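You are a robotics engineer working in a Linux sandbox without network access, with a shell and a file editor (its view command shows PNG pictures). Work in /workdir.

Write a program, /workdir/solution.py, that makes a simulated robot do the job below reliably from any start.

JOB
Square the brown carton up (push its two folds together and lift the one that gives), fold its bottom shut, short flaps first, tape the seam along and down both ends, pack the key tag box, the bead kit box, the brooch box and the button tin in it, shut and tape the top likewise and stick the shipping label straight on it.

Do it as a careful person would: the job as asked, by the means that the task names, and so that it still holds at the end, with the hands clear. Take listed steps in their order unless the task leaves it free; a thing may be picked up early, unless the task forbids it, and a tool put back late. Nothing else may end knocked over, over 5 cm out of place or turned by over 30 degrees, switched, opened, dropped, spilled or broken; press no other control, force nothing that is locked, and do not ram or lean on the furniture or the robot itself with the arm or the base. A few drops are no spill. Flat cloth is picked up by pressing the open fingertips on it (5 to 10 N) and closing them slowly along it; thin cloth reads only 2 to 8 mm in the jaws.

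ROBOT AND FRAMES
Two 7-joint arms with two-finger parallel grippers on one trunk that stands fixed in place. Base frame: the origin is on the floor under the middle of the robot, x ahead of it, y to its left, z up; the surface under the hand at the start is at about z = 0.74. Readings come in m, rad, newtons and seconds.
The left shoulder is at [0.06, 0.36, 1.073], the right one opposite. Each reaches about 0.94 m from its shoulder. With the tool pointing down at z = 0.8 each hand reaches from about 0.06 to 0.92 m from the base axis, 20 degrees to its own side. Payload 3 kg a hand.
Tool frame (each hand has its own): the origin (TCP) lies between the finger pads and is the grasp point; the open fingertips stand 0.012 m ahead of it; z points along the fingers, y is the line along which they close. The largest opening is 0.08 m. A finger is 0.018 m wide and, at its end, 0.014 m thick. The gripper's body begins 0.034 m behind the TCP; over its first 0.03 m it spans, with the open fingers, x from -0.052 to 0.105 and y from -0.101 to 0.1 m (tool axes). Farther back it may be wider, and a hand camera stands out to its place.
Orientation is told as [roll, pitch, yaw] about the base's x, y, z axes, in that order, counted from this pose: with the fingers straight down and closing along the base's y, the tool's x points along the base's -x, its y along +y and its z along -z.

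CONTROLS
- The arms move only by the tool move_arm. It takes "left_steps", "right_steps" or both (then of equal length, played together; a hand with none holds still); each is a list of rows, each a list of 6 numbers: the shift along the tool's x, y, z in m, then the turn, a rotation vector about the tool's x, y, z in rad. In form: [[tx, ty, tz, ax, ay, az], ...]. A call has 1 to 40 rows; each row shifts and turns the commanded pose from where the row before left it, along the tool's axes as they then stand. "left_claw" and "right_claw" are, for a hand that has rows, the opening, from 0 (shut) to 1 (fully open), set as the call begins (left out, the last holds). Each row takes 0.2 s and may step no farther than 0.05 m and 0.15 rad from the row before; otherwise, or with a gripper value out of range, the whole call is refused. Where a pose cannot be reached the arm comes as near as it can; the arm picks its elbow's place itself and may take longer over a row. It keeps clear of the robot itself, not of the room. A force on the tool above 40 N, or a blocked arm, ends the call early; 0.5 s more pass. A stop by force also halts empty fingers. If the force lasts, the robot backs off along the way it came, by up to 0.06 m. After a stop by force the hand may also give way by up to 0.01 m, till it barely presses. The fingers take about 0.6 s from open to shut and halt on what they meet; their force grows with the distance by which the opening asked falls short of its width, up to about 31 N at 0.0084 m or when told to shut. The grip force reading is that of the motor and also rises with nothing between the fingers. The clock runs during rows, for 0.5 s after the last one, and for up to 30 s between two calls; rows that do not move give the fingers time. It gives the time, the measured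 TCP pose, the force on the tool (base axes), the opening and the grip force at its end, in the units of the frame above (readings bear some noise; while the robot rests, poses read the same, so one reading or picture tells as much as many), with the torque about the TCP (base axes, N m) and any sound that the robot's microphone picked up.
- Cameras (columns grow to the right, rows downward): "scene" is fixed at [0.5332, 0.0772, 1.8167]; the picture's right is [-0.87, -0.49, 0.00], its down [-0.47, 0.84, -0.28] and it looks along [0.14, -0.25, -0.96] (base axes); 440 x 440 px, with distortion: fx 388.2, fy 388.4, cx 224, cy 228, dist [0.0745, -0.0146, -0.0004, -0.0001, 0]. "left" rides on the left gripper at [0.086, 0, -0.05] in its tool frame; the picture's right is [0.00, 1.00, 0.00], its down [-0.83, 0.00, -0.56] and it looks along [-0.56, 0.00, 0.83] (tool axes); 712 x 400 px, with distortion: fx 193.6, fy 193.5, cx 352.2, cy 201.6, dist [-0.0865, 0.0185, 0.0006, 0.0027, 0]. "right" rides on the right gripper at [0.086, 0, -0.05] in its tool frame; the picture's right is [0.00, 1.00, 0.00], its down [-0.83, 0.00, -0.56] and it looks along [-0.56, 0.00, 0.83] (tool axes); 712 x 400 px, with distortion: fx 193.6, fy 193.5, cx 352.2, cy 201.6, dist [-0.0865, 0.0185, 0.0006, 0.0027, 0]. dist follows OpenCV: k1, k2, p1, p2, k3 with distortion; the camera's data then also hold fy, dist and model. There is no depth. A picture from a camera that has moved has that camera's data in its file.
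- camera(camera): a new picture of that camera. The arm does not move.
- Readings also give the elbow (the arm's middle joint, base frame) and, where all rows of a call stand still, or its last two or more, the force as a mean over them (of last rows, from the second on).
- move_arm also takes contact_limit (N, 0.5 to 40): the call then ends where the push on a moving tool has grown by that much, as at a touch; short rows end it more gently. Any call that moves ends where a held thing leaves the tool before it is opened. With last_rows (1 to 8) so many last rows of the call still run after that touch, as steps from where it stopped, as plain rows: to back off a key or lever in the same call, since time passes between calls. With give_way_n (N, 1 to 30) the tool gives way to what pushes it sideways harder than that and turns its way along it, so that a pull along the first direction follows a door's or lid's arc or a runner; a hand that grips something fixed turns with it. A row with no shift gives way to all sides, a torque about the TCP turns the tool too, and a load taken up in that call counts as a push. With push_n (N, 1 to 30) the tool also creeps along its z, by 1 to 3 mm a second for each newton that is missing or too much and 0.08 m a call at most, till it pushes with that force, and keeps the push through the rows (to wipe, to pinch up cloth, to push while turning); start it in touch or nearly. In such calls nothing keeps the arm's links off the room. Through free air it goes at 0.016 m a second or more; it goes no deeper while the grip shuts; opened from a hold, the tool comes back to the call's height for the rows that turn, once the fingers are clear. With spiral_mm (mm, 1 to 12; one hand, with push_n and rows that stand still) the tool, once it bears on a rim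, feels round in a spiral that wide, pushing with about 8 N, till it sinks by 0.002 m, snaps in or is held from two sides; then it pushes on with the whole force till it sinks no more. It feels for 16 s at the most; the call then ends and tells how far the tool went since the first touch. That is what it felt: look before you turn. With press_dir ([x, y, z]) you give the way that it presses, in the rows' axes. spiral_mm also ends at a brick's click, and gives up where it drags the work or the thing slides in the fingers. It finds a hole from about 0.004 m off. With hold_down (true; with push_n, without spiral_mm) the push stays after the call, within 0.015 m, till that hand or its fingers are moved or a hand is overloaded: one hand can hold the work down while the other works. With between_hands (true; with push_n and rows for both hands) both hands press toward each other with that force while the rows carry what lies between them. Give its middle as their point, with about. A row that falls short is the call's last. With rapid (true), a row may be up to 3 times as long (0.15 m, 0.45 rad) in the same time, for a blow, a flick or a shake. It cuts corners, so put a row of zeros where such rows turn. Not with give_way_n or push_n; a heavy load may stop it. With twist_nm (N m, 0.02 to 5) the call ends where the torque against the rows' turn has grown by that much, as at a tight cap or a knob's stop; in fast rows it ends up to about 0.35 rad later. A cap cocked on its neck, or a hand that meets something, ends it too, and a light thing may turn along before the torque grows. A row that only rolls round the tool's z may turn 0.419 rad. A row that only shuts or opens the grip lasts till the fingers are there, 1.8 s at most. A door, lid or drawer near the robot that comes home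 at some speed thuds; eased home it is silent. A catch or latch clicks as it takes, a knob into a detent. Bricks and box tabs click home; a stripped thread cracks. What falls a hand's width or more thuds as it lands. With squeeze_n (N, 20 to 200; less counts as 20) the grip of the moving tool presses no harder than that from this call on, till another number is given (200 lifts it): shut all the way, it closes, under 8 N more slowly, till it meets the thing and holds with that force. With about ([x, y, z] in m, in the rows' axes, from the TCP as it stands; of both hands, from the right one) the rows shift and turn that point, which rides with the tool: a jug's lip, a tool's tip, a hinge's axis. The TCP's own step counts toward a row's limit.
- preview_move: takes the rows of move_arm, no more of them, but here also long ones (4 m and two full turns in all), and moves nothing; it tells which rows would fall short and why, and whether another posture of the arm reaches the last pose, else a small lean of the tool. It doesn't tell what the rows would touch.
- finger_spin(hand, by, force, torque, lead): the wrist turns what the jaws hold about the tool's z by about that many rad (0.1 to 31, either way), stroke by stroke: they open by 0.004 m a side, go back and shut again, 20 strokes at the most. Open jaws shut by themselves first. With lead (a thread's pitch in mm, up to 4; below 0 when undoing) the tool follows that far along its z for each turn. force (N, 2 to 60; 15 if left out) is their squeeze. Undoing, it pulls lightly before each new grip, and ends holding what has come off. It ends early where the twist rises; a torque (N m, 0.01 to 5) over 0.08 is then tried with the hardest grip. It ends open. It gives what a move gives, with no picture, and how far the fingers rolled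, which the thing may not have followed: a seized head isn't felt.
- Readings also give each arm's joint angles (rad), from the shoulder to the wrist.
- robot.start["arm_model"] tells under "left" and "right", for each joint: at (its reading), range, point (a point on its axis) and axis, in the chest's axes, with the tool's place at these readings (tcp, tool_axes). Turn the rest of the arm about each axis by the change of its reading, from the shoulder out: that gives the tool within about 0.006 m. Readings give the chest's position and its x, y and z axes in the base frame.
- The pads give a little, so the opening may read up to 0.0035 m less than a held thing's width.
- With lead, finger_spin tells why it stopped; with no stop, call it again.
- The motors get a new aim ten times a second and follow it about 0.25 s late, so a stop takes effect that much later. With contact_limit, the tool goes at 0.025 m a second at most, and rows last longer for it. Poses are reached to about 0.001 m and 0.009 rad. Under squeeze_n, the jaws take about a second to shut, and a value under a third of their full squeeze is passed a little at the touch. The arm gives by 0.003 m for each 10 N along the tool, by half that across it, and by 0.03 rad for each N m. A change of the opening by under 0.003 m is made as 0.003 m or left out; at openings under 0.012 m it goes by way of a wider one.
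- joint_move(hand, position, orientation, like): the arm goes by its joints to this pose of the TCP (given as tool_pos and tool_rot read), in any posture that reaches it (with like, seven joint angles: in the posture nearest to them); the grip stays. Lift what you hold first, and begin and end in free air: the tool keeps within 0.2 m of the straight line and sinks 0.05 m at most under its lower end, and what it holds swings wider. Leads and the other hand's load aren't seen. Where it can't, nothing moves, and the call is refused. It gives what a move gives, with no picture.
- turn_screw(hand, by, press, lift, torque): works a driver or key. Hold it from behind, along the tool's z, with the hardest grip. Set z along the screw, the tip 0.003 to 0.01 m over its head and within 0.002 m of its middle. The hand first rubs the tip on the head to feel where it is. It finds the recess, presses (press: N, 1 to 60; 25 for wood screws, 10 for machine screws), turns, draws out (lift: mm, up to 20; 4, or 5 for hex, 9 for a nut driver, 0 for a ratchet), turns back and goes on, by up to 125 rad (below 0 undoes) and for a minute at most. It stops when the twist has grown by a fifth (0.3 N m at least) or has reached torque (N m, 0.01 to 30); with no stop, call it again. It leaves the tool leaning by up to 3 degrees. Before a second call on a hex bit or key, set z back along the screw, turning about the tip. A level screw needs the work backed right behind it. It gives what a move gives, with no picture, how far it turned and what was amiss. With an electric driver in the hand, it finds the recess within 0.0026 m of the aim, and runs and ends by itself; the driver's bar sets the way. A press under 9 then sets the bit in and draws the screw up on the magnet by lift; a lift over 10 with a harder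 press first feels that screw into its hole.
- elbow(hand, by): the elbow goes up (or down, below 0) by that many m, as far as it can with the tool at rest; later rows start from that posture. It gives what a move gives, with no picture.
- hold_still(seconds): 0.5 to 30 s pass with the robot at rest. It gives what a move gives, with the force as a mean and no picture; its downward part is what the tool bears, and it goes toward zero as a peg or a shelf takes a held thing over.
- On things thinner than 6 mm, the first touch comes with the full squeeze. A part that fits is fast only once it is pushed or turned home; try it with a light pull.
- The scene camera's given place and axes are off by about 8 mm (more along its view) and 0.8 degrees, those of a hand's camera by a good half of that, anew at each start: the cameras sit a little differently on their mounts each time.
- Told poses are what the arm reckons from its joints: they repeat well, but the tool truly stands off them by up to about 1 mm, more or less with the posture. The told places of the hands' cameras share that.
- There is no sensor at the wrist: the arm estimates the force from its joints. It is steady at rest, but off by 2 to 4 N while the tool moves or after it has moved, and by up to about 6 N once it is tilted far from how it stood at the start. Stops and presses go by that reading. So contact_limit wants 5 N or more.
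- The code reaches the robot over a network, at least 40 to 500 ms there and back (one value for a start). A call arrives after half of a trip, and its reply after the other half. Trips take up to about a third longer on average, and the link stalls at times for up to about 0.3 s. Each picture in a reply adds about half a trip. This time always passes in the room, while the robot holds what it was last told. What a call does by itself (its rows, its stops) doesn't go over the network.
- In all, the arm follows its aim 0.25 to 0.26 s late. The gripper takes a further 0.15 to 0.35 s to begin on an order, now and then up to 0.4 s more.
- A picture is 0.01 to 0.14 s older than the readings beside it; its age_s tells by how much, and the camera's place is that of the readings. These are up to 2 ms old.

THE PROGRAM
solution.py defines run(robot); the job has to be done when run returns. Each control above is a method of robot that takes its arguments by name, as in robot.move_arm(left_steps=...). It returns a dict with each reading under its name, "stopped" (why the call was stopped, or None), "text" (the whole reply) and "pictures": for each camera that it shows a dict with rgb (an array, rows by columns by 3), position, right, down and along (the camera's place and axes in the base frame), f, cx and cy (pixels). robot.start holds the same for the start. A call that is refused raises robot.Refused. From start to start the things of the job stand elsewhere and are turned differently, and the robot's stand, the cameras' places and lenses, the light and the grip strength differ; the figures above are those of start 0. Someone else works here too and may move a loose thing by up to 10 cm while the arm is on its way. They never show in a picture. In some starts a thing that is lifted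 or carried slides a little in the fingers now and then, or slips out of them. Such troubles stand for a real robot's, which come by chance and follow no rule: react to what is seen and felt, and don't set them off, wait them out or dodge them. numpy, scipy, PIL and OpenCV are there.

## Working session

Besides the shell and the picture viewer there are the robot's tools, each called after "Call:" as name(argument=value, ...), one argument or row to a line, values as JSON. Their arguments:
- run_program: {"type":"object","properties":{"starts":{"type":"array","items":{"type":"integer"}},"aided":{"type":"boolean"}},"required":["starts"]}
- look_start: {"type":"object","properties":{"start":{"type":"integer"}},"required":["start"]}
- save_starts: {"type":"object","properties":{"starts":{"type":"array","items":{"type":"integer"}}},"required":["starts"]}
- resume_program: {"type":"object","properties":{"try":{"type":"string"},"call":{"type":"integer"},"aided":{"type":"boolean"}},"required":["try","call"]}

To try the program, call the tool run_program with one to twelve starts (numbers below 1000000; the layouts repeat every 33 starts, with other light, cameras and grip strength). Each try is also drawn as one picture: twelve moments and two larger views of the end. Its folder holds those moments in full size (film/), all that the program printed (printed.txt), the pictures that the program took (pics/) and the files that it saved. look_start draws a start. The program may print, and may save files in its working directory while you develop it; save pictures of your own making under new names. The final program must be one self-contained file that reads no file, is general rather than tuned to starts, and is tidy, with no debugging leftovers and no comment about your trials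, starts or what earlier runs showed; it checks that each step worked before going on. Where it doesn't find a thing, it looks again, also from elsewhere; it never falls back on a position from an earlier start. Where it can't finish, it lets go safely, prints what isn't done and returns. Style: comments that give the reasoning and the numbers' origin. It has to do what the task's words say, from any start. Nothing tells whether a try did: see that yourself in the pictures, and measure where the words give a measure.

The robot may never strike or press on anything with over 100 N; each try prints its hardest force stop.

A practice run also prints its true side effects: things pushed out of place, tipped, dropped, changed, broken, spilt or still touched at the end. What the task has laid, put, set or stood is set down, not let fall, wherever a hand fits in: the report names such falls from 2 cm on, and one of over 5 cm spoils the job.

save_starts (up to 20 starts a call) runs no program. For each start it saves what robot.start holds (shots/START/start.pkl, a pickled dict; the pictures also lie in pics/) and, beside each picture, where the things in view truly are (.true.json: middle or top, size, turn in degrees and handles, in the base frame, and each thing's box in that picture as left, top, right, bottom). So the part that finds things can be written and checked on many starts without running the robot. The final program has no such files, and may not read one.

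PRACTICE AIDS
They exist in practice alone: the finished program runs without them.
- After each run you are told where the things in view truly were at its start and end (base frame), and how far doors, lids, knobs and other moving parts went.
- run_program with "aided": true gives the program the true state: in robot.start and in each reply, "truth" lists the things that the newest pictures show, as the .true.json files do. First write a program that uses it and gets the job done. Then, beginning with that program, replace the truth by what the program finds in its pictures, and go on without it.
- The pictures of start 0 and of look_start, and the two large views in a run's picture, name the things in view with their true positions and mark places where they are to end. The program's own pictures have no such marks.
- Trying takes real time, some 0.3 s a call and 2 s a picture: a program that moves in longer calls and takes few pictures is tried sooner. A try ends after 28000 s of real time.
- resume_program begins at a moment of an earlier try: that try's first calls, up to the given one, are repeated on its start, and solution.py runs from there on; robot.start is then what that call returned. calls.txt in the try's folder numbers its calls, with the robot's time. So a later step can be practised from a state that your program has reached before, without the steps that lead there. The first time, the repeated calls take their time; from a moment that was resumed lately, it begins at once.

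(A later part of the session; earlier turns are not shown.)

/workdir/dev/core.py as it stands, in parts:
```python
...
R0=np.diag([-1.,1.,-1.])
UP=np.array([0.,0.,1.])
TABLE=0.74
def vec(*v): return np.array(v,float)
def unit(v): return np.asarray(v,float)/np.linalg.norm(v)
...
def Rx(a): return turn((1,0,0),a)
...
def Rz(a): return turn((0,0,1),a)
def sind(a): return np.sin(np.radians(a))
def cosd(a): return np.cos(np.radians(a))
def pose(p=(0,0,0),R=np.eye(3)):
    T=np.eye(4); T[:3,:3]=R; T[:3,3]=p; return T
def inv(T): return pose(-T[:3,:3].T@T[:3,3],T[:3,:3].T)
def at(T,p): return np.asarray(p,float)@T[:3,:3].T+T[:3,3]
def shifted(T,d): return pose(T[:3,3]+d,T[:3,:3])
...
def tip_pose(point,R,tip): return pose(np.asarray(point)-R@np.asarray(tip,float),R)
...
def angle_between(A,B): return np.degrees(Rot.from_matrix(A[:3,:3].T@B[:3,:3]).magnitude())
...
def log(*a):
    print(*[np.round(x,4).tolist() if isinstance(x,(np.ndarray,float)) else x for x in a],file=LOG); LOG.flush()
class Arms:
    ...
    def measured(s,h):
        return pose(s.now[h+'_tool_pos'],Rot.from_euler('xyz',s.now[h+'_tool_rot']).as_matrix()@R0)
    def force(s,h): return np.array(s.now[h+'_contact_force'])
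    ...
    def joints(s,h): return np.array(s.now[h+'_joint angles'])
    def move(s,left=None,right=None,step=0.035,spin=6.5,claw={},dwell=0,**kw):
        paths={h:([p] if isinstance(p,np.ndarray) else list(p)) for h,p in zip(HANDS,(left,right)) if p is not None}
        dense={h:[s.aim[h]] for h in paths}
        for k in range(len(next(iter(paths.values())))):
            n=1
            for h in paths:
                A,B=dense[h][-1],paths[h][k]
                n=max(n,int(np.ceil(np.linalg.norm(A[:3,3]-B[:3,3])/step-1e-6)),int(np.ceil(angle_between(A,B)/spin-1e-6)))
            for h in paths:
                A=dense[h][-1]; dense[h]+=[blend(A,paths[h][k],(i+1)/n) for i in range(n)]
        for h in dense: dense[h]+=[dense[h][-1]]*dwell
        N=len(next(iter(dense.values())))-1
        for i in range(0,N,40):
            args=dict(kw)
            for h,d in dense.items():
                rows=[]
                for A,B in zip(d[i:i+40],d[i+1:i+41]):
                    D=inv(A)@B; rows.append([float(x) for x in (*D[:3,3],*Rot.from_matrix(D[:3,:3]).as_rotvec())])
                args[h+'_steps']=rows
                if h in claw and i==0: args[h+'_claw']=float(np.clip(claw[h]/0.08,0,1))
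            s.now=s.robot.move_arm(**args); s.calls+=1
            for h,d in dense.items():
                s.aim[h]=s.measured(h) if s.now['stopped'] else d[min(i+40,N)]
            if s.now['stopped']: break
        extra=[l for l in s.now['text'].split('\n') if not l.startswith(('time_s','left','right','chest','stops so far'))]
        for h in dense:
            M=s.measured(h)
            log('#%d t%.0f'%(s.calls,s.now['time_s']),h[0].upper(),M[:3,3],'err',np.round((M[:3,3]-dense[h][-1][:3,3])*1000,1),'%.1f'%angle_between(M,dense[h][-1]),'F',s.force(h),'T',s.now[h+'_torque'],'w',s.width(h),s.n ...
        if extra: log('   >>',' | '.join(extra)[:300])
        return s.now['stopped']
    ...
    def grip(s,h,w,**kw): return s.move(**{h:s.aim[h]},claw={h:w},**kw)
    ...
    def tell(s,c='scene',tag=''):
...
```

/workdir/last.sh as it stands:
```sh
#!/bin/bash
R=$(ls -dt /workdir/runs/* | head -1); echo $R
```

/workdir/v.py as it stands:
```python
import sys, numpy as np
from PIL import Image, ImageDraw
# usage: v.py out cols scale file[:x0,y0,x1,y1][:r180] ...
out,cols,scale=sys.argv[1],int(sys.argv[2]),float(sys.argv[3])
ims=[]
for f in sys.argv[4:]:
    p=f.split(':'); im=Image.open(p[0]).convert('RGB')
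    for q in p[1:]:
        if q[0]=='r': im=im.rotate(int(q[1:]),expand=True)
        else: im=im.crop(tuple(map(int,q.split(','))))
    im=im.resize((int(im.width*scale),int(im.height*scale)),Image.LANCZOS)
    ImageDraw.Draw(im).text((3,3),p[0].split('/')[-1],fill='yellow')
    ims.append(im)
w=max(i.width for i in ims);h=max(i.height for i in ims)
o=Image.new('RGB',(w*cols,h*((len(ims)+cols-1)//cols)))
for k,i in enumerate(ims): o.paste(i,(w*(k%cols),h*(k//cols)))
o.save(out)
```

View /workdir/tmp/a.png

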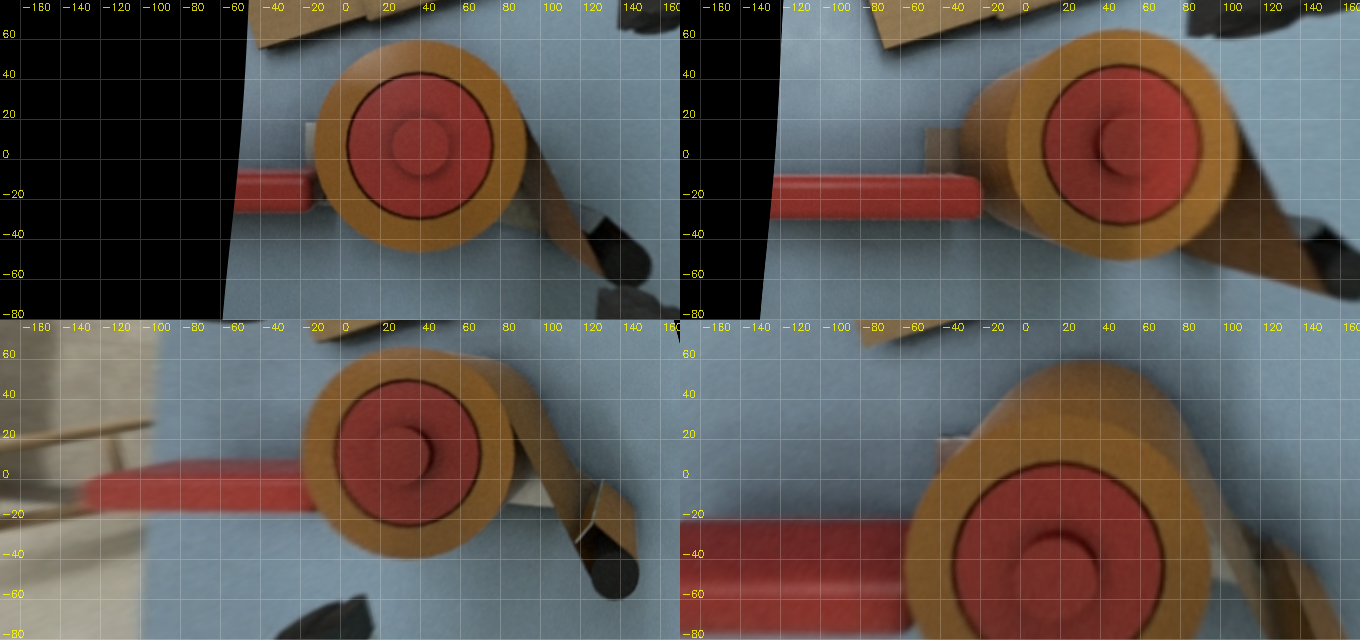

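```bash
cd /workdir; cat > dev/e5.py <<'EOF'
def run(robot):
    b=Arms(robot)
    t=b.truth['red tape gun']
    G=pose((*t['centre'][:2],TABLE+0.029),Rz(t['yaw']))
    H=pose((-0.05,-0.0165,0),R0)           # hand in gun frame
    ROLLER=vec(0.141,-0.050,0)
    def gun(P,lean,tr=vec(-1,0,0)):
        a=-UP*cosd(lean)-tr*sind(lean); s=-tr*cosd(lean)+UP*sind(lean)
        R=np.column_stack([a,s,np.cross(a,s)])
        return tip_pose(P,R,ROLLER)@H
    def show(tag):
        t=b.truth['red tape gun']
        if 'red tape gun' in b.fresh: log('   gun',tag,t, 'expected',(b.measured('right')@inv(H))[:3,3])
    b.move(right=shifted(G@H,UP*0.08),claw={'right':0.05})
    b.move(right=G@H,step=0.015)
    b.grip('right',0.0); b.tell('right'); show('gripped')
    b.move(right=shifted(G@H,UP*0.08),step=0.01); b.tell('right'); show('lifted')
    b.move(right=gun(vec(0.78,-0.2,0.92),80),step=0.025,spin=5); b.tell('scene'); show('80')
    b.move(right=gun(vec(0.72,-0.2,0.90),30),step=0.025,spin=5); b.tell('scene'); show('30')
    # left camera looks at the nose
    def aim_cam(eye,target,up=UP):
        along=unit(target-eye); right=unit(np.cross(along,up)); down=np.cross(along,right)
        Cw=np.column_stack([-right,-down,along]); Ct=np.column_stack([vec(0,1,0),vec(-0.83,0,-0.56),vec(-0.56,0,0.83)])
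        u,_,v=np.linalg.svd(Cw@Ct.T); R=u@v
        return tip_pose(eye,R,(0.086,0,-0.05))
    P=vec(0.72,-0.2,0.90)
    b.move(left=aim_cam(P+vec(0,0.13,0.0),P+vec(0,0,0.0))); b.tell('left'); show('look')
    b.move(right=gun(P,85),spin=5); b.tell('left'); show('look')
    b.move(left=aim_cam(P+vec(0.03,0.10,0.07),P)); b.tell('left'); show('look')
    b.move(left=pose((0.62,-0.03,0.90),Rz(-90)@R0),claw={'left':0.06})
    b.move(left=pose((0.62,-0.06,0.775),Rz(-90)@R0))
    b.move(left=pose((0.62,-0.06,0.755),Rz(-90)@R0),step=0.005)
    b.move(right=gun(vec(0.76,-0.22,0.80),45),step=0.02,spin=5)
    b.move(right=gun(vec(0.76,-0.22,0.74),45),step=0.004,contact_limit=5)
    b.tell('left'); show('touch')
EOF
cat dev/core.py dev/e5.py > solution.py
```

```text
(no output)
```

Call:
run_program(
  starts=[1],
  aided=true,
)

```text
start 1: the program ran to its end; ended at 46 s after 22 calls; force stops 1, the hardest at 59 N; side effects: order carton left is still touched; order tape gun is still touched; picture: runs/010_start1/film.png
truly, at the start (base frame, m): brown carton middle [0.634, -0.112, 0.742], turned -68.0 degrees; key tag box middle [0.692, 0.117, 0.754], turned 17.0 degrees; brown carton inside top [0.592, -0.129, 0.818], turned -68.0 degrees; bead kit box middle [0.558, 0.233, 0.757], turned 63.0 degrees; brooch box middle [0.58, 0.118, 0.756], turned -141.0 degrees; button tin middle [0.818, 0.276, 0.754], turned -49.0 degrees; shipping label middle [0.86, 0.084, 0.815], turned -86.0 degrees; brown carton back bottom flap middle [0.606, -0.284, 0.751], turned to 0.0 degrees (shut 90.0, open 0.0); brown carton front bottom flap middle [0.551, -0.145, 0.742], turned to 0.0 degrees (shut 90.0, open 0.0); brown carton left bottom flap middle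 [0.542, -0.111, 0.748], turned to 0.0 degrees (shut 90.0, open 0.0); brown carton back wall middle [0.689, -0.252, 0.751], turned to 178.0 degrees (shut 90.0, open 0.0); brown carton left wall middle [0.621, -0.08, 0.748], turned to 2.0 degrees (shut 90.0, open 0.0); brown carton back top flap middle [0.772, -0.219, 0.751], turned to 0.0 degrees (shut 90.0, open 0.0); red tape gun middle [0.682, -0.465, 0.769], turned 4.0 degrees; brown carton front top flap middle [0.717, -0.08, 0.742], turned to 0.0 degrees (shut 90.0, open 0.0); brown carton left top flap middle [0.7, -0.048, 0.748], turned to 0.0 degrees (shut 90.0, open 0.0)
truly, at the end (base frame, m): brown carton middle [0.65, -0.089, 0.742], turned -72.0 degrees; key tag box middle [0.692, 0.117, 0.754], turned 17.0 degrees; brown carton inside top [0.607, -0.102, 0.818], turned -72.0 degrees; bead kit box middle [0.558, 0.233, 0.757], turned 63.0 degrees; brooch box middle [0.58, 0.118, 0.756], turned -141.0 degrees; button tin middle [0.818, 0.276, 0.754], turned -49.0 degrees; shipping label middle [0.86, 0.084, 0.815], turned -86.0 degrees; brown carton left wall middle [0.639, -0.055, 0.748], turned to 2.0 degrees (shut 90.0, open 0.0); brown carton left bottom flap middle [0.558, -0.081, 0.748], turned to 0.4 degrees (shut 90.0, open 0.0); red tape gun middle [0.698, -0.226, 0.9], turned -9.0 degrees; brown carton front bottom flap middle [0.565, -0.116, 0.742], turned to 0.0 degrees (shut 90.0, open 0.0); brown carton left top flap middle [0.72, -0.029, 0.748], turned to 0.0 degrees (shut 90.0, open 0.0); brown carton front top flap middle [0.734, -0.061, 0.742], turned to 0.0 degrees (shut 90.0, open 0.0); brown carton back wall middle [0.695, -0.231, 0.751], turned to 178.0 degrees (shut 90.0, open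 0.0); brown carton back bottom flap middle [0.611, -0.258, 0.751], turned to -0.0 degrees (shut 90.0, open 0.0); brown carton back top flap middle [0.78, -0.204, 0.751], turned to 0.5 degrees (shut 90.0, open 0.0)
truly, parts that move: brown carton back bottom flap turns from 90 (shut) to 0 (open) degrees: 0 at the start, 0 to 0 on the way, -0 at the end; brown carton front bottom flap turns from 90 (shut) to 0 (open) degrees: 0 at the start, 0 to 0 on the way, 0 at the end; brown carton left bottom flap turns from 90 (shut) to 0 (open) degrees: 0 at the start, 0 to 0.4 on the way, 0.4 at the end; brown carton back wall turns from 90 (shut) to 0 (open) degrees: 178 at the start, 178 to 178 on the way, 178 at the end; brown carton left wall turns from 90 (shut) to 0 (open) degrees: 2 at the start, 2 to 2 on the way, 2 at the end; brown carton back top flap turns from 90 (shut) to 0 (open) degrees: 0 at the start, 0 to 0.5 on the way, 0.5 at the end; brown carton front top flap turns from 90 (shut) to 0 (open) degrees: 0 at the start, 0 to 0 on the way, 0 at the end; brown carton left top flap turns from 90 (shut) to 0 (open) degrees: 0 at the start, 0 to 0 on the way, 0 at the end
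```

```bash
cd /workdir; R=$(./last.sh); echo $R; cat $R/log.txt | grep -v TRUTH | sed "s/'name': 'red tape gun', //; s/'box.*}//"; ls $R/pics | grep png | tr '\n' ' '
```

```text
/workdir/runs/010_start1
#1 t3 R [0.6334, -0.4854, 0.8501] err [0.1, -0.5, 1.1] 0.3 F [0.2, -0.8, 1.0] T [0.02, 0.06, 0.06] w 0.0501 0.1
#2 t5 R [0.6326, -0.4853, 0.7695] err [-0.7, -0.4, 0.5] 0.3 F [0.2, -1.6, 1.8] T [0.22, 0.1, 0.18] w 0.0501 0.0
#3 t7 R [0.6325, -0.4849, 0.7696] err [-0.8, 0.0, 0.6] 0.2 F [0.1, -2.3, 2.9] T [0.34, 0.48, 0.19] w 0.022 33.2
   gun gripped {'centre': [0.682, -0.464, 0.769], 'size': [0.307, 0.125, 0.058], 'yaw': 4.0, 'tilt': 0, 'foot_top_z': [0.74, 0.798], 'handles': [[0.59, -0.488, 0.769]]} expected [0.6813, -0.4651, 0.7697]
#5 t10 R [0.6322, -0.4852, 0.849] err [-1.1, -0.3, 0.0] 0.2 F [2.0, -1.2, -4.3] T [-0.16, 0.42, 0.01] w 0.022 33.3
   gun lifted {'centre': [0.682, -0.464, 0.849], 'size': [0.307, 0.125, 0.058], 'yaw': 4.0, 'tilt': 0, 'foot_top_z': [0.82, 0.878], 'handles': [[0.59, -0.488, 0.849]]} expected [0.681, -0.4654, 0.849]
#7 t16 R [0.5986, -0.2003, 0.9869] err [0.9, -0.3, 0.7] 0.2 F [-1.1, -1.9, -5.0] T [0.2, 0.16, -0.18] w 0.022 32.6
   gun 80 {'centre': [0.652, -0.2, 0.995], 'size': [0.307, 0.125, 0.058], 'yaw': 0.0, 'tilt': 90, 'foot_top_z': [0.907, 1.083], 'handles': [[0.557, -0.2, 0.994]]} expected [0.6507, -0.2004, 0.9945]
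#9 t19 R [0.6538, -0.1996, 1.0825] err [0.3, 0.4, 0.3] 0.3 F [-0.3, -1.0, -5.0] T [0.09, 0.06, -0.01] w 0.022 33.4
   gun 30 {'centre': [0.694, -0.2, 1.047], 'size': [0.307, 0.125, 0.058], 'yaw': 0.0, 'tilt': 90, 'foot_top_z': [0.883, 1.211], 'handles': [[0.632, -0.2, 1.119]]} expected [0.6933, -0.1995, 1.0477]
#11 t24 L [0.7205, -0.1586, 0.9429] err [0.5, 0.9, -0.4] 0.4 F [-3.0, 0.0, -2.3] T [-0.31, 0.09, 0.28] w 0.08 0.0
   gun look {'centre': [0.694, -0.199, 1.047], 'size': [0.307, 0.125, 0.058], 'yaw': 0.0, 'tilt': 90, 'foot_top_z': [0.883, 1.211], 'handles': [[0.633, -0.2, 1.119]]} expected [0.693, -0.1997, 1.0475]
#13 t28 R [0.5321, -0.2001, 0.9507] err [-0.5, -0.1, 0.7] 0.6 F [0.1, 0.7, -3.5] T [0.12, 0.18, 0.18] w 0.0222 32.6
   gun look {'centre': [0.586, -0.202, 0.963], 'size': [0.307, 0.125, 0.058], 'yaw': -2.0, 'tilt': 90, 'foot_top_z': [0.884, 1.041], 'handles': [[0.492, -0.198, 0.955]]} expected [0.5835, -0.1999, 0.9623]
#15 t31 L [0.7213, -0.1818, 0.9515] err [-0.4, 12.6, -4.6] 12.2 F [-1.2, 3.1, -0.6] T [-0.06, 0.1, -0.12] w 0.08 0.0
   gun look {'centre': [0.586, -0.206, 0.963], 'size': [0.307, 0.125, 0.058], 'yaw': -6.0, 'tilt': 90, 'foot_top_z': [0.888, 1.039], 'handles': [[0.492, -0.196, 0.954]]} expected [0.5843, -0.2021, 0.963]
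#17 t34 L [0.6031, -0.0413, 0.8687] err [-16.9, -11.3, -31.3] 12.5 F [-1.4, -0.5, 0.0] T [0.25, 0.12, 0.09] w 0.0601 0.1
#18 t36 L [0.6043, -0.0899, 0.765] err [-15.7, -29.9, -10.0] 12.4 F [-0.5, 0.1, 2.5] T [0.05, 0.04, -0.11] w 0.0599 0.1
   >> stopped in row 4 (left hand): the force on the tool passed its limit at 59 N (the readings are from after the stop); the commanded pose is now the measured one
#19 t39 L [0.6206, -0.0645, 0.7625] err [0.6, -4.5, 7.5] 0.9 F [-2.8, -6.0, 13.3] T [-0.08, -0.14, 0.06] w 0.0598 0.0
#20 t42 R [0.6485, -0.2206, 0.9593] err [-0.1, -0.6, 0.6] 0.3 F [-0.6, 0.6, -4.8] T [0.12, 0.17, -0.04] w 0.022 33.4
#21 t45 R [0.6491, -0.2207, 0.924] err [0.5, -0.7, 25.3] 0.4 F [-0.2, 0.2, -3.5] T [0.22, 0.04, -0.02] w 0.0218 32.9
   >> stopped in row 11 (right hand): the force on the tool changed by as much as was asked; the commanded pose now lies on the row's line, as far along as the tool got
   gun touch {'centre': [0.698, -0.226, 0.9], 'size': [0.307, 0.125, 0.058], 'yaw': -9.0, 'tilt': 86, 'foot_top_z': [0.746, 1.054], 'handles': [[0.619, -0.216, 0.953]]} expected [0.6963, -0.2208, 0.9007]
000_left.png 000_right.png 000_scene.png 005_right.png 007_right.png 010_scene.png 012_scene.png 014_left.png 017_left.png 020_left.png 028_left.png 
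```

```bash
cd /workdir; P=runs/010_start1/pics; python3 v.py tmp/a.png 2 1.7 $P/014_left.png:160,0,560,330:r180 $P/017_left.png:160,0,560,330:r180 $P/020_left.png:160,0,560,330:r180 $P/028_left.png:160,0,560,330:r180
```

```text
(no output)
```

View /workdir/tmp/a.png

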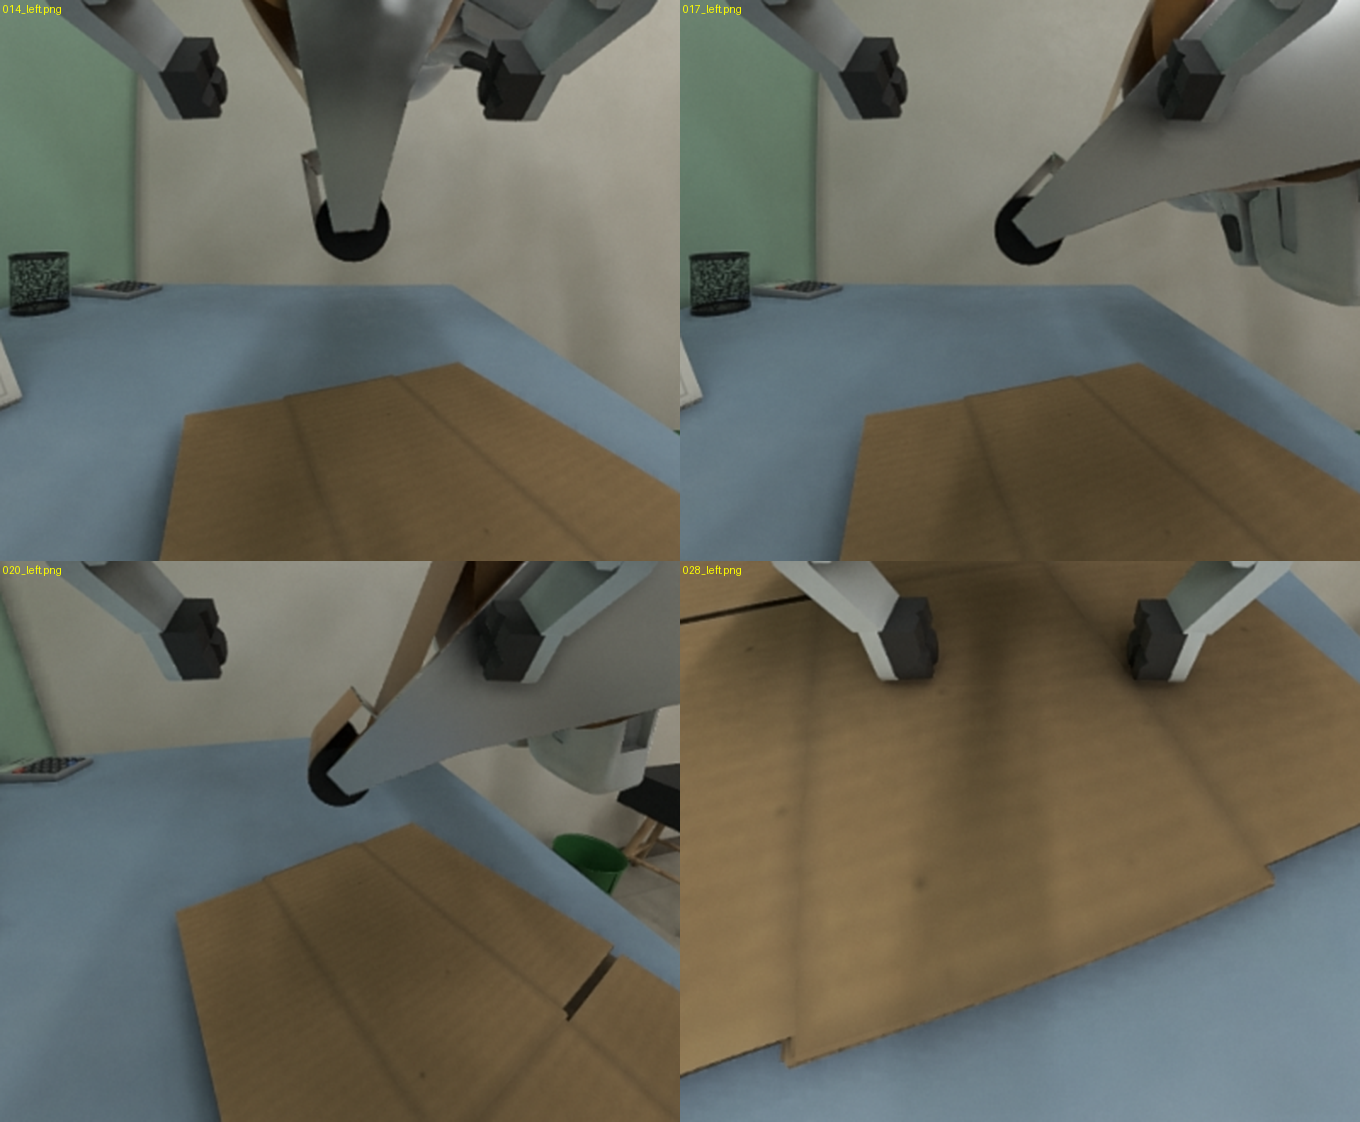

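```bash
cd /workdir; python3 - <<'EOF'
s=open('dev/core.py').read()
s=s.replace("""                s.aim[h]=s.measured(h) if s.now['stopped'] else d[min(i+40,N)]
            if s.now['stopped']: break""","""                M=s.measured(h); E=d[min(i+40,N)]
                off=np.linalg.norm(M[:3,3]-E[:3,3])>0.006+np.linalg.norm(s.force(h))/1500 or angle_between(M,E)>3.5
                if off and not s.now['stopped']: s.now['stopped']='short'; log('   !! SHORT',h,s.joints(h))
                s.aim[h]=M if s.now['stopped'] else E
            if s.now['stopped']: break""")
open('dev/core.py','w').write(s)
EOF
cat > dev/e5.py <<'EOF'
def run(robot):
    b=Arms(robot)
    t=b.truth['red tape gun']
    G=pose((*t['centre'][:2],TABLE+0.029),Rz(t['yaw']))
    H=pose((-0.05,-0.0165,0),R0)           # hand in gun frame
    ROLLER=vec(0.141,-0.050,0)
    def gun(P,lean,tr=vec(-1,0,0)):
        a=-UP*cosd(lean)-tr*sind(lean); s=-tr*cosd(lean)+UP*sind(lean)
        R=np.column_stack([a,s,np.cross(a,s)])
        return tip_pose(P,R,ROLLER)@H
    def show(tag):
        t=b.truth['red tape gun']
        if 'red tape gun' in b.fresh: log('   gun',tag,t['centre'],t['handles'],t['yaw'],t['tilt'], 'expected',(b.measured('right')@inv(H))[:3,3],'roller',at(b.measured('right')@inv(H),ROLLER))
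        log(set(b.fresh)-{n for n in b.fresh if 'flap' in n or 'wall' in n or 'box' in n})
    b.move(right=shifted(G@H,UP*0.08),claw={'right':0.05})
    b.move(right=G@H,step=0.015)
    b.grip('right',0.0)
    b.move(right=shifted(G@H,UP*0.08),step=0.02)
    b.move(right=gun(vec(0.76,-0.2,0.88),70),step=0.03,spin=6)
    RL=Rx(-25)@Rz(-90)@R0
    b.move(left=pose((0.66,-0.11,0.85),RL),claw={'left':0.08})
    b.move(left=pose((0.66,-0.11,0.775),RL))
    b.move(left=pose((0.66,-0.11,0.757),RL),step=0.005)
    b.move(right=gun(vec(0.75,-0.2,0.775),40),step=0.02,spin=5)
    b.move(right=gun(vec(0.75,-0.2,0.74),40),step=0.004,contact_limit=5)
    P=at(b.aim['right']@inv(H),ROLLER); z=P[2]-0.003
    b.move(right=gun(vec(0.75,-0.2,z),40),step=0.004)
    b.tell('left'); show('touch')
    for x in (0.73,0.70,0.66,0.63):
        b.move(right=gun(vec(x,-0.2,z),40),step=0.005); b.tell('left'); show(x)
    b.move(right=gun(vec(0.63,-0.2,z+0.02),40),step=0.005); b.tell('left'); show('lift')
    for l in (20,0,-15,-30):
        b.move(right=gun(vec(0.63,-0.2,z+0.02),l),step=0.02,spin=3); b.tell('left'); show(l)
    b.move(right=gun(vec(0.63,-0.2,z+0.06),-30),step=0.005); b.tell('left'); show('up')
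    b.move(right=gun(vec(0.63,-0.2,z+0.10),10),step=0.01); b.tell('left'); show('up')
    b.tell('scene')
EOF
cat dev/core.py dev/e5.py > solution.py
```

```text
(no output)
```

Call:
run_program(
  starts=[1],
  aided=true,
)

```text
start 1: the program ran to its end; ended at 61 s after 35 calls; force stops 0; side effects: order carton left is still touched; order carton left top is still touched; order tape gun is still touched; picture: runs/011_start1/film.png
truly, at the start (base frame, m): brown carton middle [0.634, -0.112, 0.742], turned -68.0 degrees; key tag box middle [0.692, 0.117, 0.754], turned 17.0 degrees; brown carton inside top [0.592, -0.129, 0.818], turned -68.0 degrees; bead kit box middle [0.558, 0.233, 0.757], turned 63.0 degrees; brooch box middle [0.58, 0.118, 0.756], turned -141.0 degrees; button tin middle [0.818, 0.276, 0.754], turned -49.0 degrees; shipping label middle [0.86, 0.084, 0.815], turned -86.0 degrees; brown carton back bottom flap middle [0.606, -0.284, 0.751], turned to 0.0 degrees (shut 90.0, open 0.0); brown carton front bottom flap middle [0.551, -0.145, 0.742], turned to 0.0 degrees (shut 90.0, open 0.0); brown carton left bottom flap middle [0.542, -0.111, 0.748], turned to 0.0 degrees (shut 90.0, open 0.0); brown carton back wall middle [0.689, -0.252, 0.751], turned to 178.0 degrees (shut 90.0, open 0.0); brown carton left wall middle [0.621, -0.08, 0.748], turned to 2.0 degrees (shut 90.0, open 0.0); brown carton back top flap middle [0.772, -0.219, 0.751], turned to 0.0 degrees (shut 90.0, open 0.0); red tape gun middle [0.682, -0.465, 0.769], turned 4.0 degrees; brown carton front top flap middle [0.717, -0.08, 0.742], turned to 0.0 degrees (shut 90.0, open 0.0); brown carton left top flap middle [0.7, -0.048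, 0.748], turned to 0.0 degrees (shut 90.0, open 0.0)
truly, at the end (base frame, m): key tag box middle [0.692, 0.117, 0.754], turned 17.0 degrees; brown carton inside top [0.594, -0.129, 0.818], turned -69.0 degrees; bead kit box middle [0.558, 0.233, 0.757], turned 63.0 degrees; brooch box middle [0.58, 0.118, 0.756], turned -141.0 degrees; button tin middle [0.818, 0.276, 0.754], turned -49.0 degrees; shipping label middle [0.86, 0.084, 0.815], turned -86.0 degrees; brown carton left wall middle [0.623, -0.08, 0.748], turned to 2.0 degrees (shut 90.0, open 0.0); brown carton front top flap middle [0.718, -0.081, 0.742], turned to -0.0 degrees (shut 90.0, open 0.0); brown carton left top flap middle [0.702, -0.049, 0.748], turned to 0.4 degrees (shut 90.0, open 0.0); red tape gun middle [0.657, -0.199, 1.008], turned 0.0 degrees; brown carton front bottom flap middle [0.553, -0.146, 0.742], turned to 0.0 degrees (shut 90.0, open 0.0); brown carton left bottom flap middle [0.544, -0.111, 0.748], turned to 0.0 degrees (shut 90.0, open 0.0); brown carton back wall middle [0.69, -0.253, 0.751], turned to 178.0 degrees (shut 90.0, open 0.0); brown carton back top flap middle [0.773, -0.22, 0.751], turned to 0.5 degrees (shut 90.0, open 0.0); brown carton back bottom flap middle [0.608, -0.285, 0.751], turned to 0.0 degrees (shut 90.0, open 0.0); label feeder middle [0.886, 0.085, 0.777], turned -86.0 degrees
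truly, parts that move: brown carton back bottom flap turns from 90 (shut) to 0 (open) degrees: 0 at the start, 0 to 0 on the way, 0 at the end; brown carton front bottom flap turns from 90 (shut) to 0 (open) degrees: 0 at the start, 0 to 0 on the way, 0 at the end; brown carton left bottom flap turns from 90 (shut) to 0 (open) degrees: 0 at the start, 0 to 0 on the way, 0 at the end; brown carton back wall turns from 90 (shut) to 0 (open) degrees: 178 at the start, 178 to 178 on the way, 178 at the end; brown carton left wall turns from 90 (shut) to 0 (open) degrees: 2 at the start, 2 to 2 on the way, 2 at the end; brown carton back top flap turns from 90 (shut) to 0 (open) degrees: 0 at the start, 0 to 0.5 on the way, 0.5 at the end; brown carton front top flap turns from 90 (shut) to 0 (open) degrees: 0 at the start, 0 to 0 on the way, -0 at the end; brown carton left top flap turns from 90 (shut) to 0 (open) degrees: 0 at the start, 0 to 0.4 on the way, 0.4 at the end
```

```bash
cd /workdir; R=$(./last.sh); echo $R; cat $R/log.txt | grep -v TRUTH | tail -n +6; ls $R/pics | grep png | tr '\n' ' '
```

```text
/workdir/runs/011_start1
#6 t16 L [0.6604, -0.1097, 0.8499] err [0.4, 0.3, -0.1] 0.1 F [-1.3, 0.5, -1.1] T [0.03, 0.22, 0.2] w 0.08 0.0
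#7 t18 L [0.6609, -0.11, 0.7747] err [0.9, 0.0, -0.3] 0.1 F [-2.0, -0.1, -0.9] T [0.01, 0.03, 0.26] w 0.08 0.0
#8 t20 L [0.6611, -0.1101, 0.766] err [1.1, -0.1, 9.0] 0.6 F [-5.5, 2.5, 16.0] T [0.11, -0.03, 0.13] w 0.0796 0.0
#9 t22 R [0.6532, -0.1999, 0.9435] err [0.3, 0.1, 0.7] 0.2 F [-0.9, -1.4, -4.2] T [0.08, 0.07, 0.03] w 0.022 33.0
#10 t24 R [0.6532, -0.2003, 0.9323] err [0.3, -0.3, 24.5] 0.4 F [0.5, 0.2, -3.5] T [0.11, 0.04, 0.19] w 0.0218 33.6
   >> stopped in row 5 (right hand): the force on the tool changed by as much as was asked; the commanded pose now lies on the row's line, as far along as the tool got
#11 t25 R [0.6534, -0.1998, 0.9318] err [0.5, 0.2, 1.8] 0.7 F [0.8, 1.0, 2.4] T [0.02, -0.46, 0.17] w 0.0218 33.3
   gun touch [0.7, -0.199, 0.904] [[0.626, -0.199, 0.964]] 0.0 90 expected [0.6985, -0.1999, 0.9046] roller [0.7525, -0.2003, 0.7651]
{'label feeder', 'shipping label', 'inside', 'red tape gun', 'button tin'}
#13 t27 R [0.633, -0.1997, 0.9316] err [0.1, 0.3, 1.6] 0.9 F [1.1, -0.4, 1.8] T [0.12, -0.69, 0.04] w 0.0218 33.5
   gun 0.73 [0.679, -0.199, 0.904] [[0.605, -0.199, 0.964]] 0.0 90 expected [0.6782, -0.1999, 0.9046] roller [0.7327, -0.2003, 0.7653]
{'label feeder', 'shipping label', 'inside', 'red tape gun', 'button tin'}
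#15 t30 R [0.6033, -0.1999, 0.9318] err [0.4, 0.1, 1.8] 0.7 F [-0.9, 0.3, 3.6] T [0.18, -0.68, 0.01] w 0.0218 33.4
   gun 0.7 [0.649, -0.199, 0.905] [[0.575, -0.199, 0.964]] 0.0 90 expected [0.6484, -0.2001, 0.9047] roller [0.7025, -0.2005, 0.7652]
{'label feeder', 'shipping label', 'inside', 'red tape gun', 'button tin'}
#17 t34 R [0.5634, -0.1998, 0.9321] err [0.5, 0.2, 2.1] 0.6 F [2.0, -0.7, 1.6] T [0.24, -0.51, 0.02] w 0.0218 32.6
   gun 0.66 [0.61, -0.199, 0.905] [[0.536, -0.199, 0.964]] 0.0 90 expected [0.6085, -0.1999, 0.9049] roller [0.6623, -0.2003, 0.7653]
{'label feeder', 'shipping label', 'inside', 'red tape gun', 'button tin'}
#19 t36 R [0.5338, -0.2003, 0.9326] err [0.9, -0.3, 2.6] 0.3 F [1.3, 1.0, -0.5] T [0.33, -0.42, 0.15] w 0.0218 32.8
   gun 0.63 [0.58, -0.2, 0.905] [[0.506, -0.2, 0.965]] 0.0 90 expected [0.5787, -0.2004, 0.9052] roller [0.6319, -0.2007, 0.7653]
{'label feeder', 'shipping label', 'inside', 'red tape gun', 'button tin'}
#21 t39 R [0.5343, -0.2006, 0.951] err [1.4, -0.6, 1.0] 0.6 F [0.4, -1.4, -5.9] T [0.18, 0.22, 0.03] w 0.022 32.6
   gun lift [0.58, -0.2, 0.923] [[0.507, -0.2, 0.984]] 0.0 90 expected [0.5788, -0.2008, 0.9228] roller [0.6297, -0.2012, 0.7822]
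{'label feeder', 'shipping label', 'inside', 'red tape gun', 'button tin'}
#23 t42 R [0.5969, -0.1997, 0.9734] err [0.7, 0.3, 0.4] 0.3 F [0.9, -0.1, -3.1] T [-0.06, 0.01, 0.14] w 0.022 32.8
   gun 20 [0.63, -0.199, 0.931] [[0.583, -0.2, 1.013]] 1.0 90 expected [0.6293, -0.1995, 0.9319] roller [0.6299, -0.1994, 0.7823]
{'label feeder', 'shipping label', 'inside', 'red tape gun', 'button tin'}
#25 t45 R [0.6644, -0.1996, 0.973] err [0.9, 0.4, -0.1] 0.2 F [-1.0, -1.2, -5.7] T [0.12, 0.02, -0.03] w 0.022 32.9
   gun 0 [0.681, -0.199, 0.922] [[0.665, -0.199, 1.016]] 145.0 90 expected [0.6807, -0.1995, 0.923] roller [0.6303, -0.1992, 0.7821]
{'label feeder', 'shipping label', 'inside', 'red tape gun', 'button tin'}
#27 t48 R [0.7129, -0.1995, 0.9563] err [1.1, 0.5, -1.6] 0.3 F [-1.5, -0.9, -4.1] T [-0.09, -0.22, -0.1] w 0.022 32.4
   gun -15 [0.716, -0.199, 0.903] [[0.724, -0.199, 0.998]] 179.0 90 expected [0.7156, -0.1994, 0.9037] roller [0.6302, -0.1994, 0.7809]
{'label feeder', 'shipping label', 'inside', 'red tape gun', 'button tin'}
#29 t51 R [0.7552, -0.1993, 0.9288] err [0.7, 0.7, -2.0] 0.5 F [-0.4, -2.0, -5.7] T [0.2, -0.22, 0.02] w 0.022 33.4
   gun -30 [0.744, -0.199, 0.876] [[0.777, -0.199, 0.966]] 179.0 90 expected [0.7441, -0.1992, 0.8773] roller [0.6296, -0.1986, 0.781]
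{'label feeder', 'shipping label', 'inside', 'red tape gun', 'button tin'}
#31 t54 R [0.7554, -0.1998, 0.9697] err [0.9, 0.2, -1.1] 0.5 F [0.5, -1.1, -4.9] T [0.09, -0.16, -0.01] w 0.022 33.7
   gun up [0.745, -0.199, 0.917] [[0.777, -0.2, 1.006]] 179.0 90 expected [0.7443, -0.1997, 0.9182] roller [0.6298, -0.1992, 0.8219]
{'label feeder', 'shipping label', 'inside', 'red tape gun', 'button tin'}
#33 t59 R [0.6313, -0.1999, 1.0547] err [1.5, 0.1, -1.3] 0.7 F [0.1, -0.8, -3.5] T [0.03, 0.02, 0.02] w 0.022 32.9
   gun up [0.657, -0.199, 1.008] [[0.624, -0.199, 1.097]] 0.0 90 expected [0.6557, -0.1999, 1.008] roller [0.6292, -0.2002, 0.8608]
{'label feeder', 'shipping label', 'inside', 'red tape gun', 'button tin'}
000_left.png 000_right.png 000_scene.png 016_left.png 018_left.png 021_left.png 023_left.png 026_left.png 028_left.png 031_left.png 033_left.png 036_left.png 038_left.png 041_left.png 043_left.png 045_scene.png 
```

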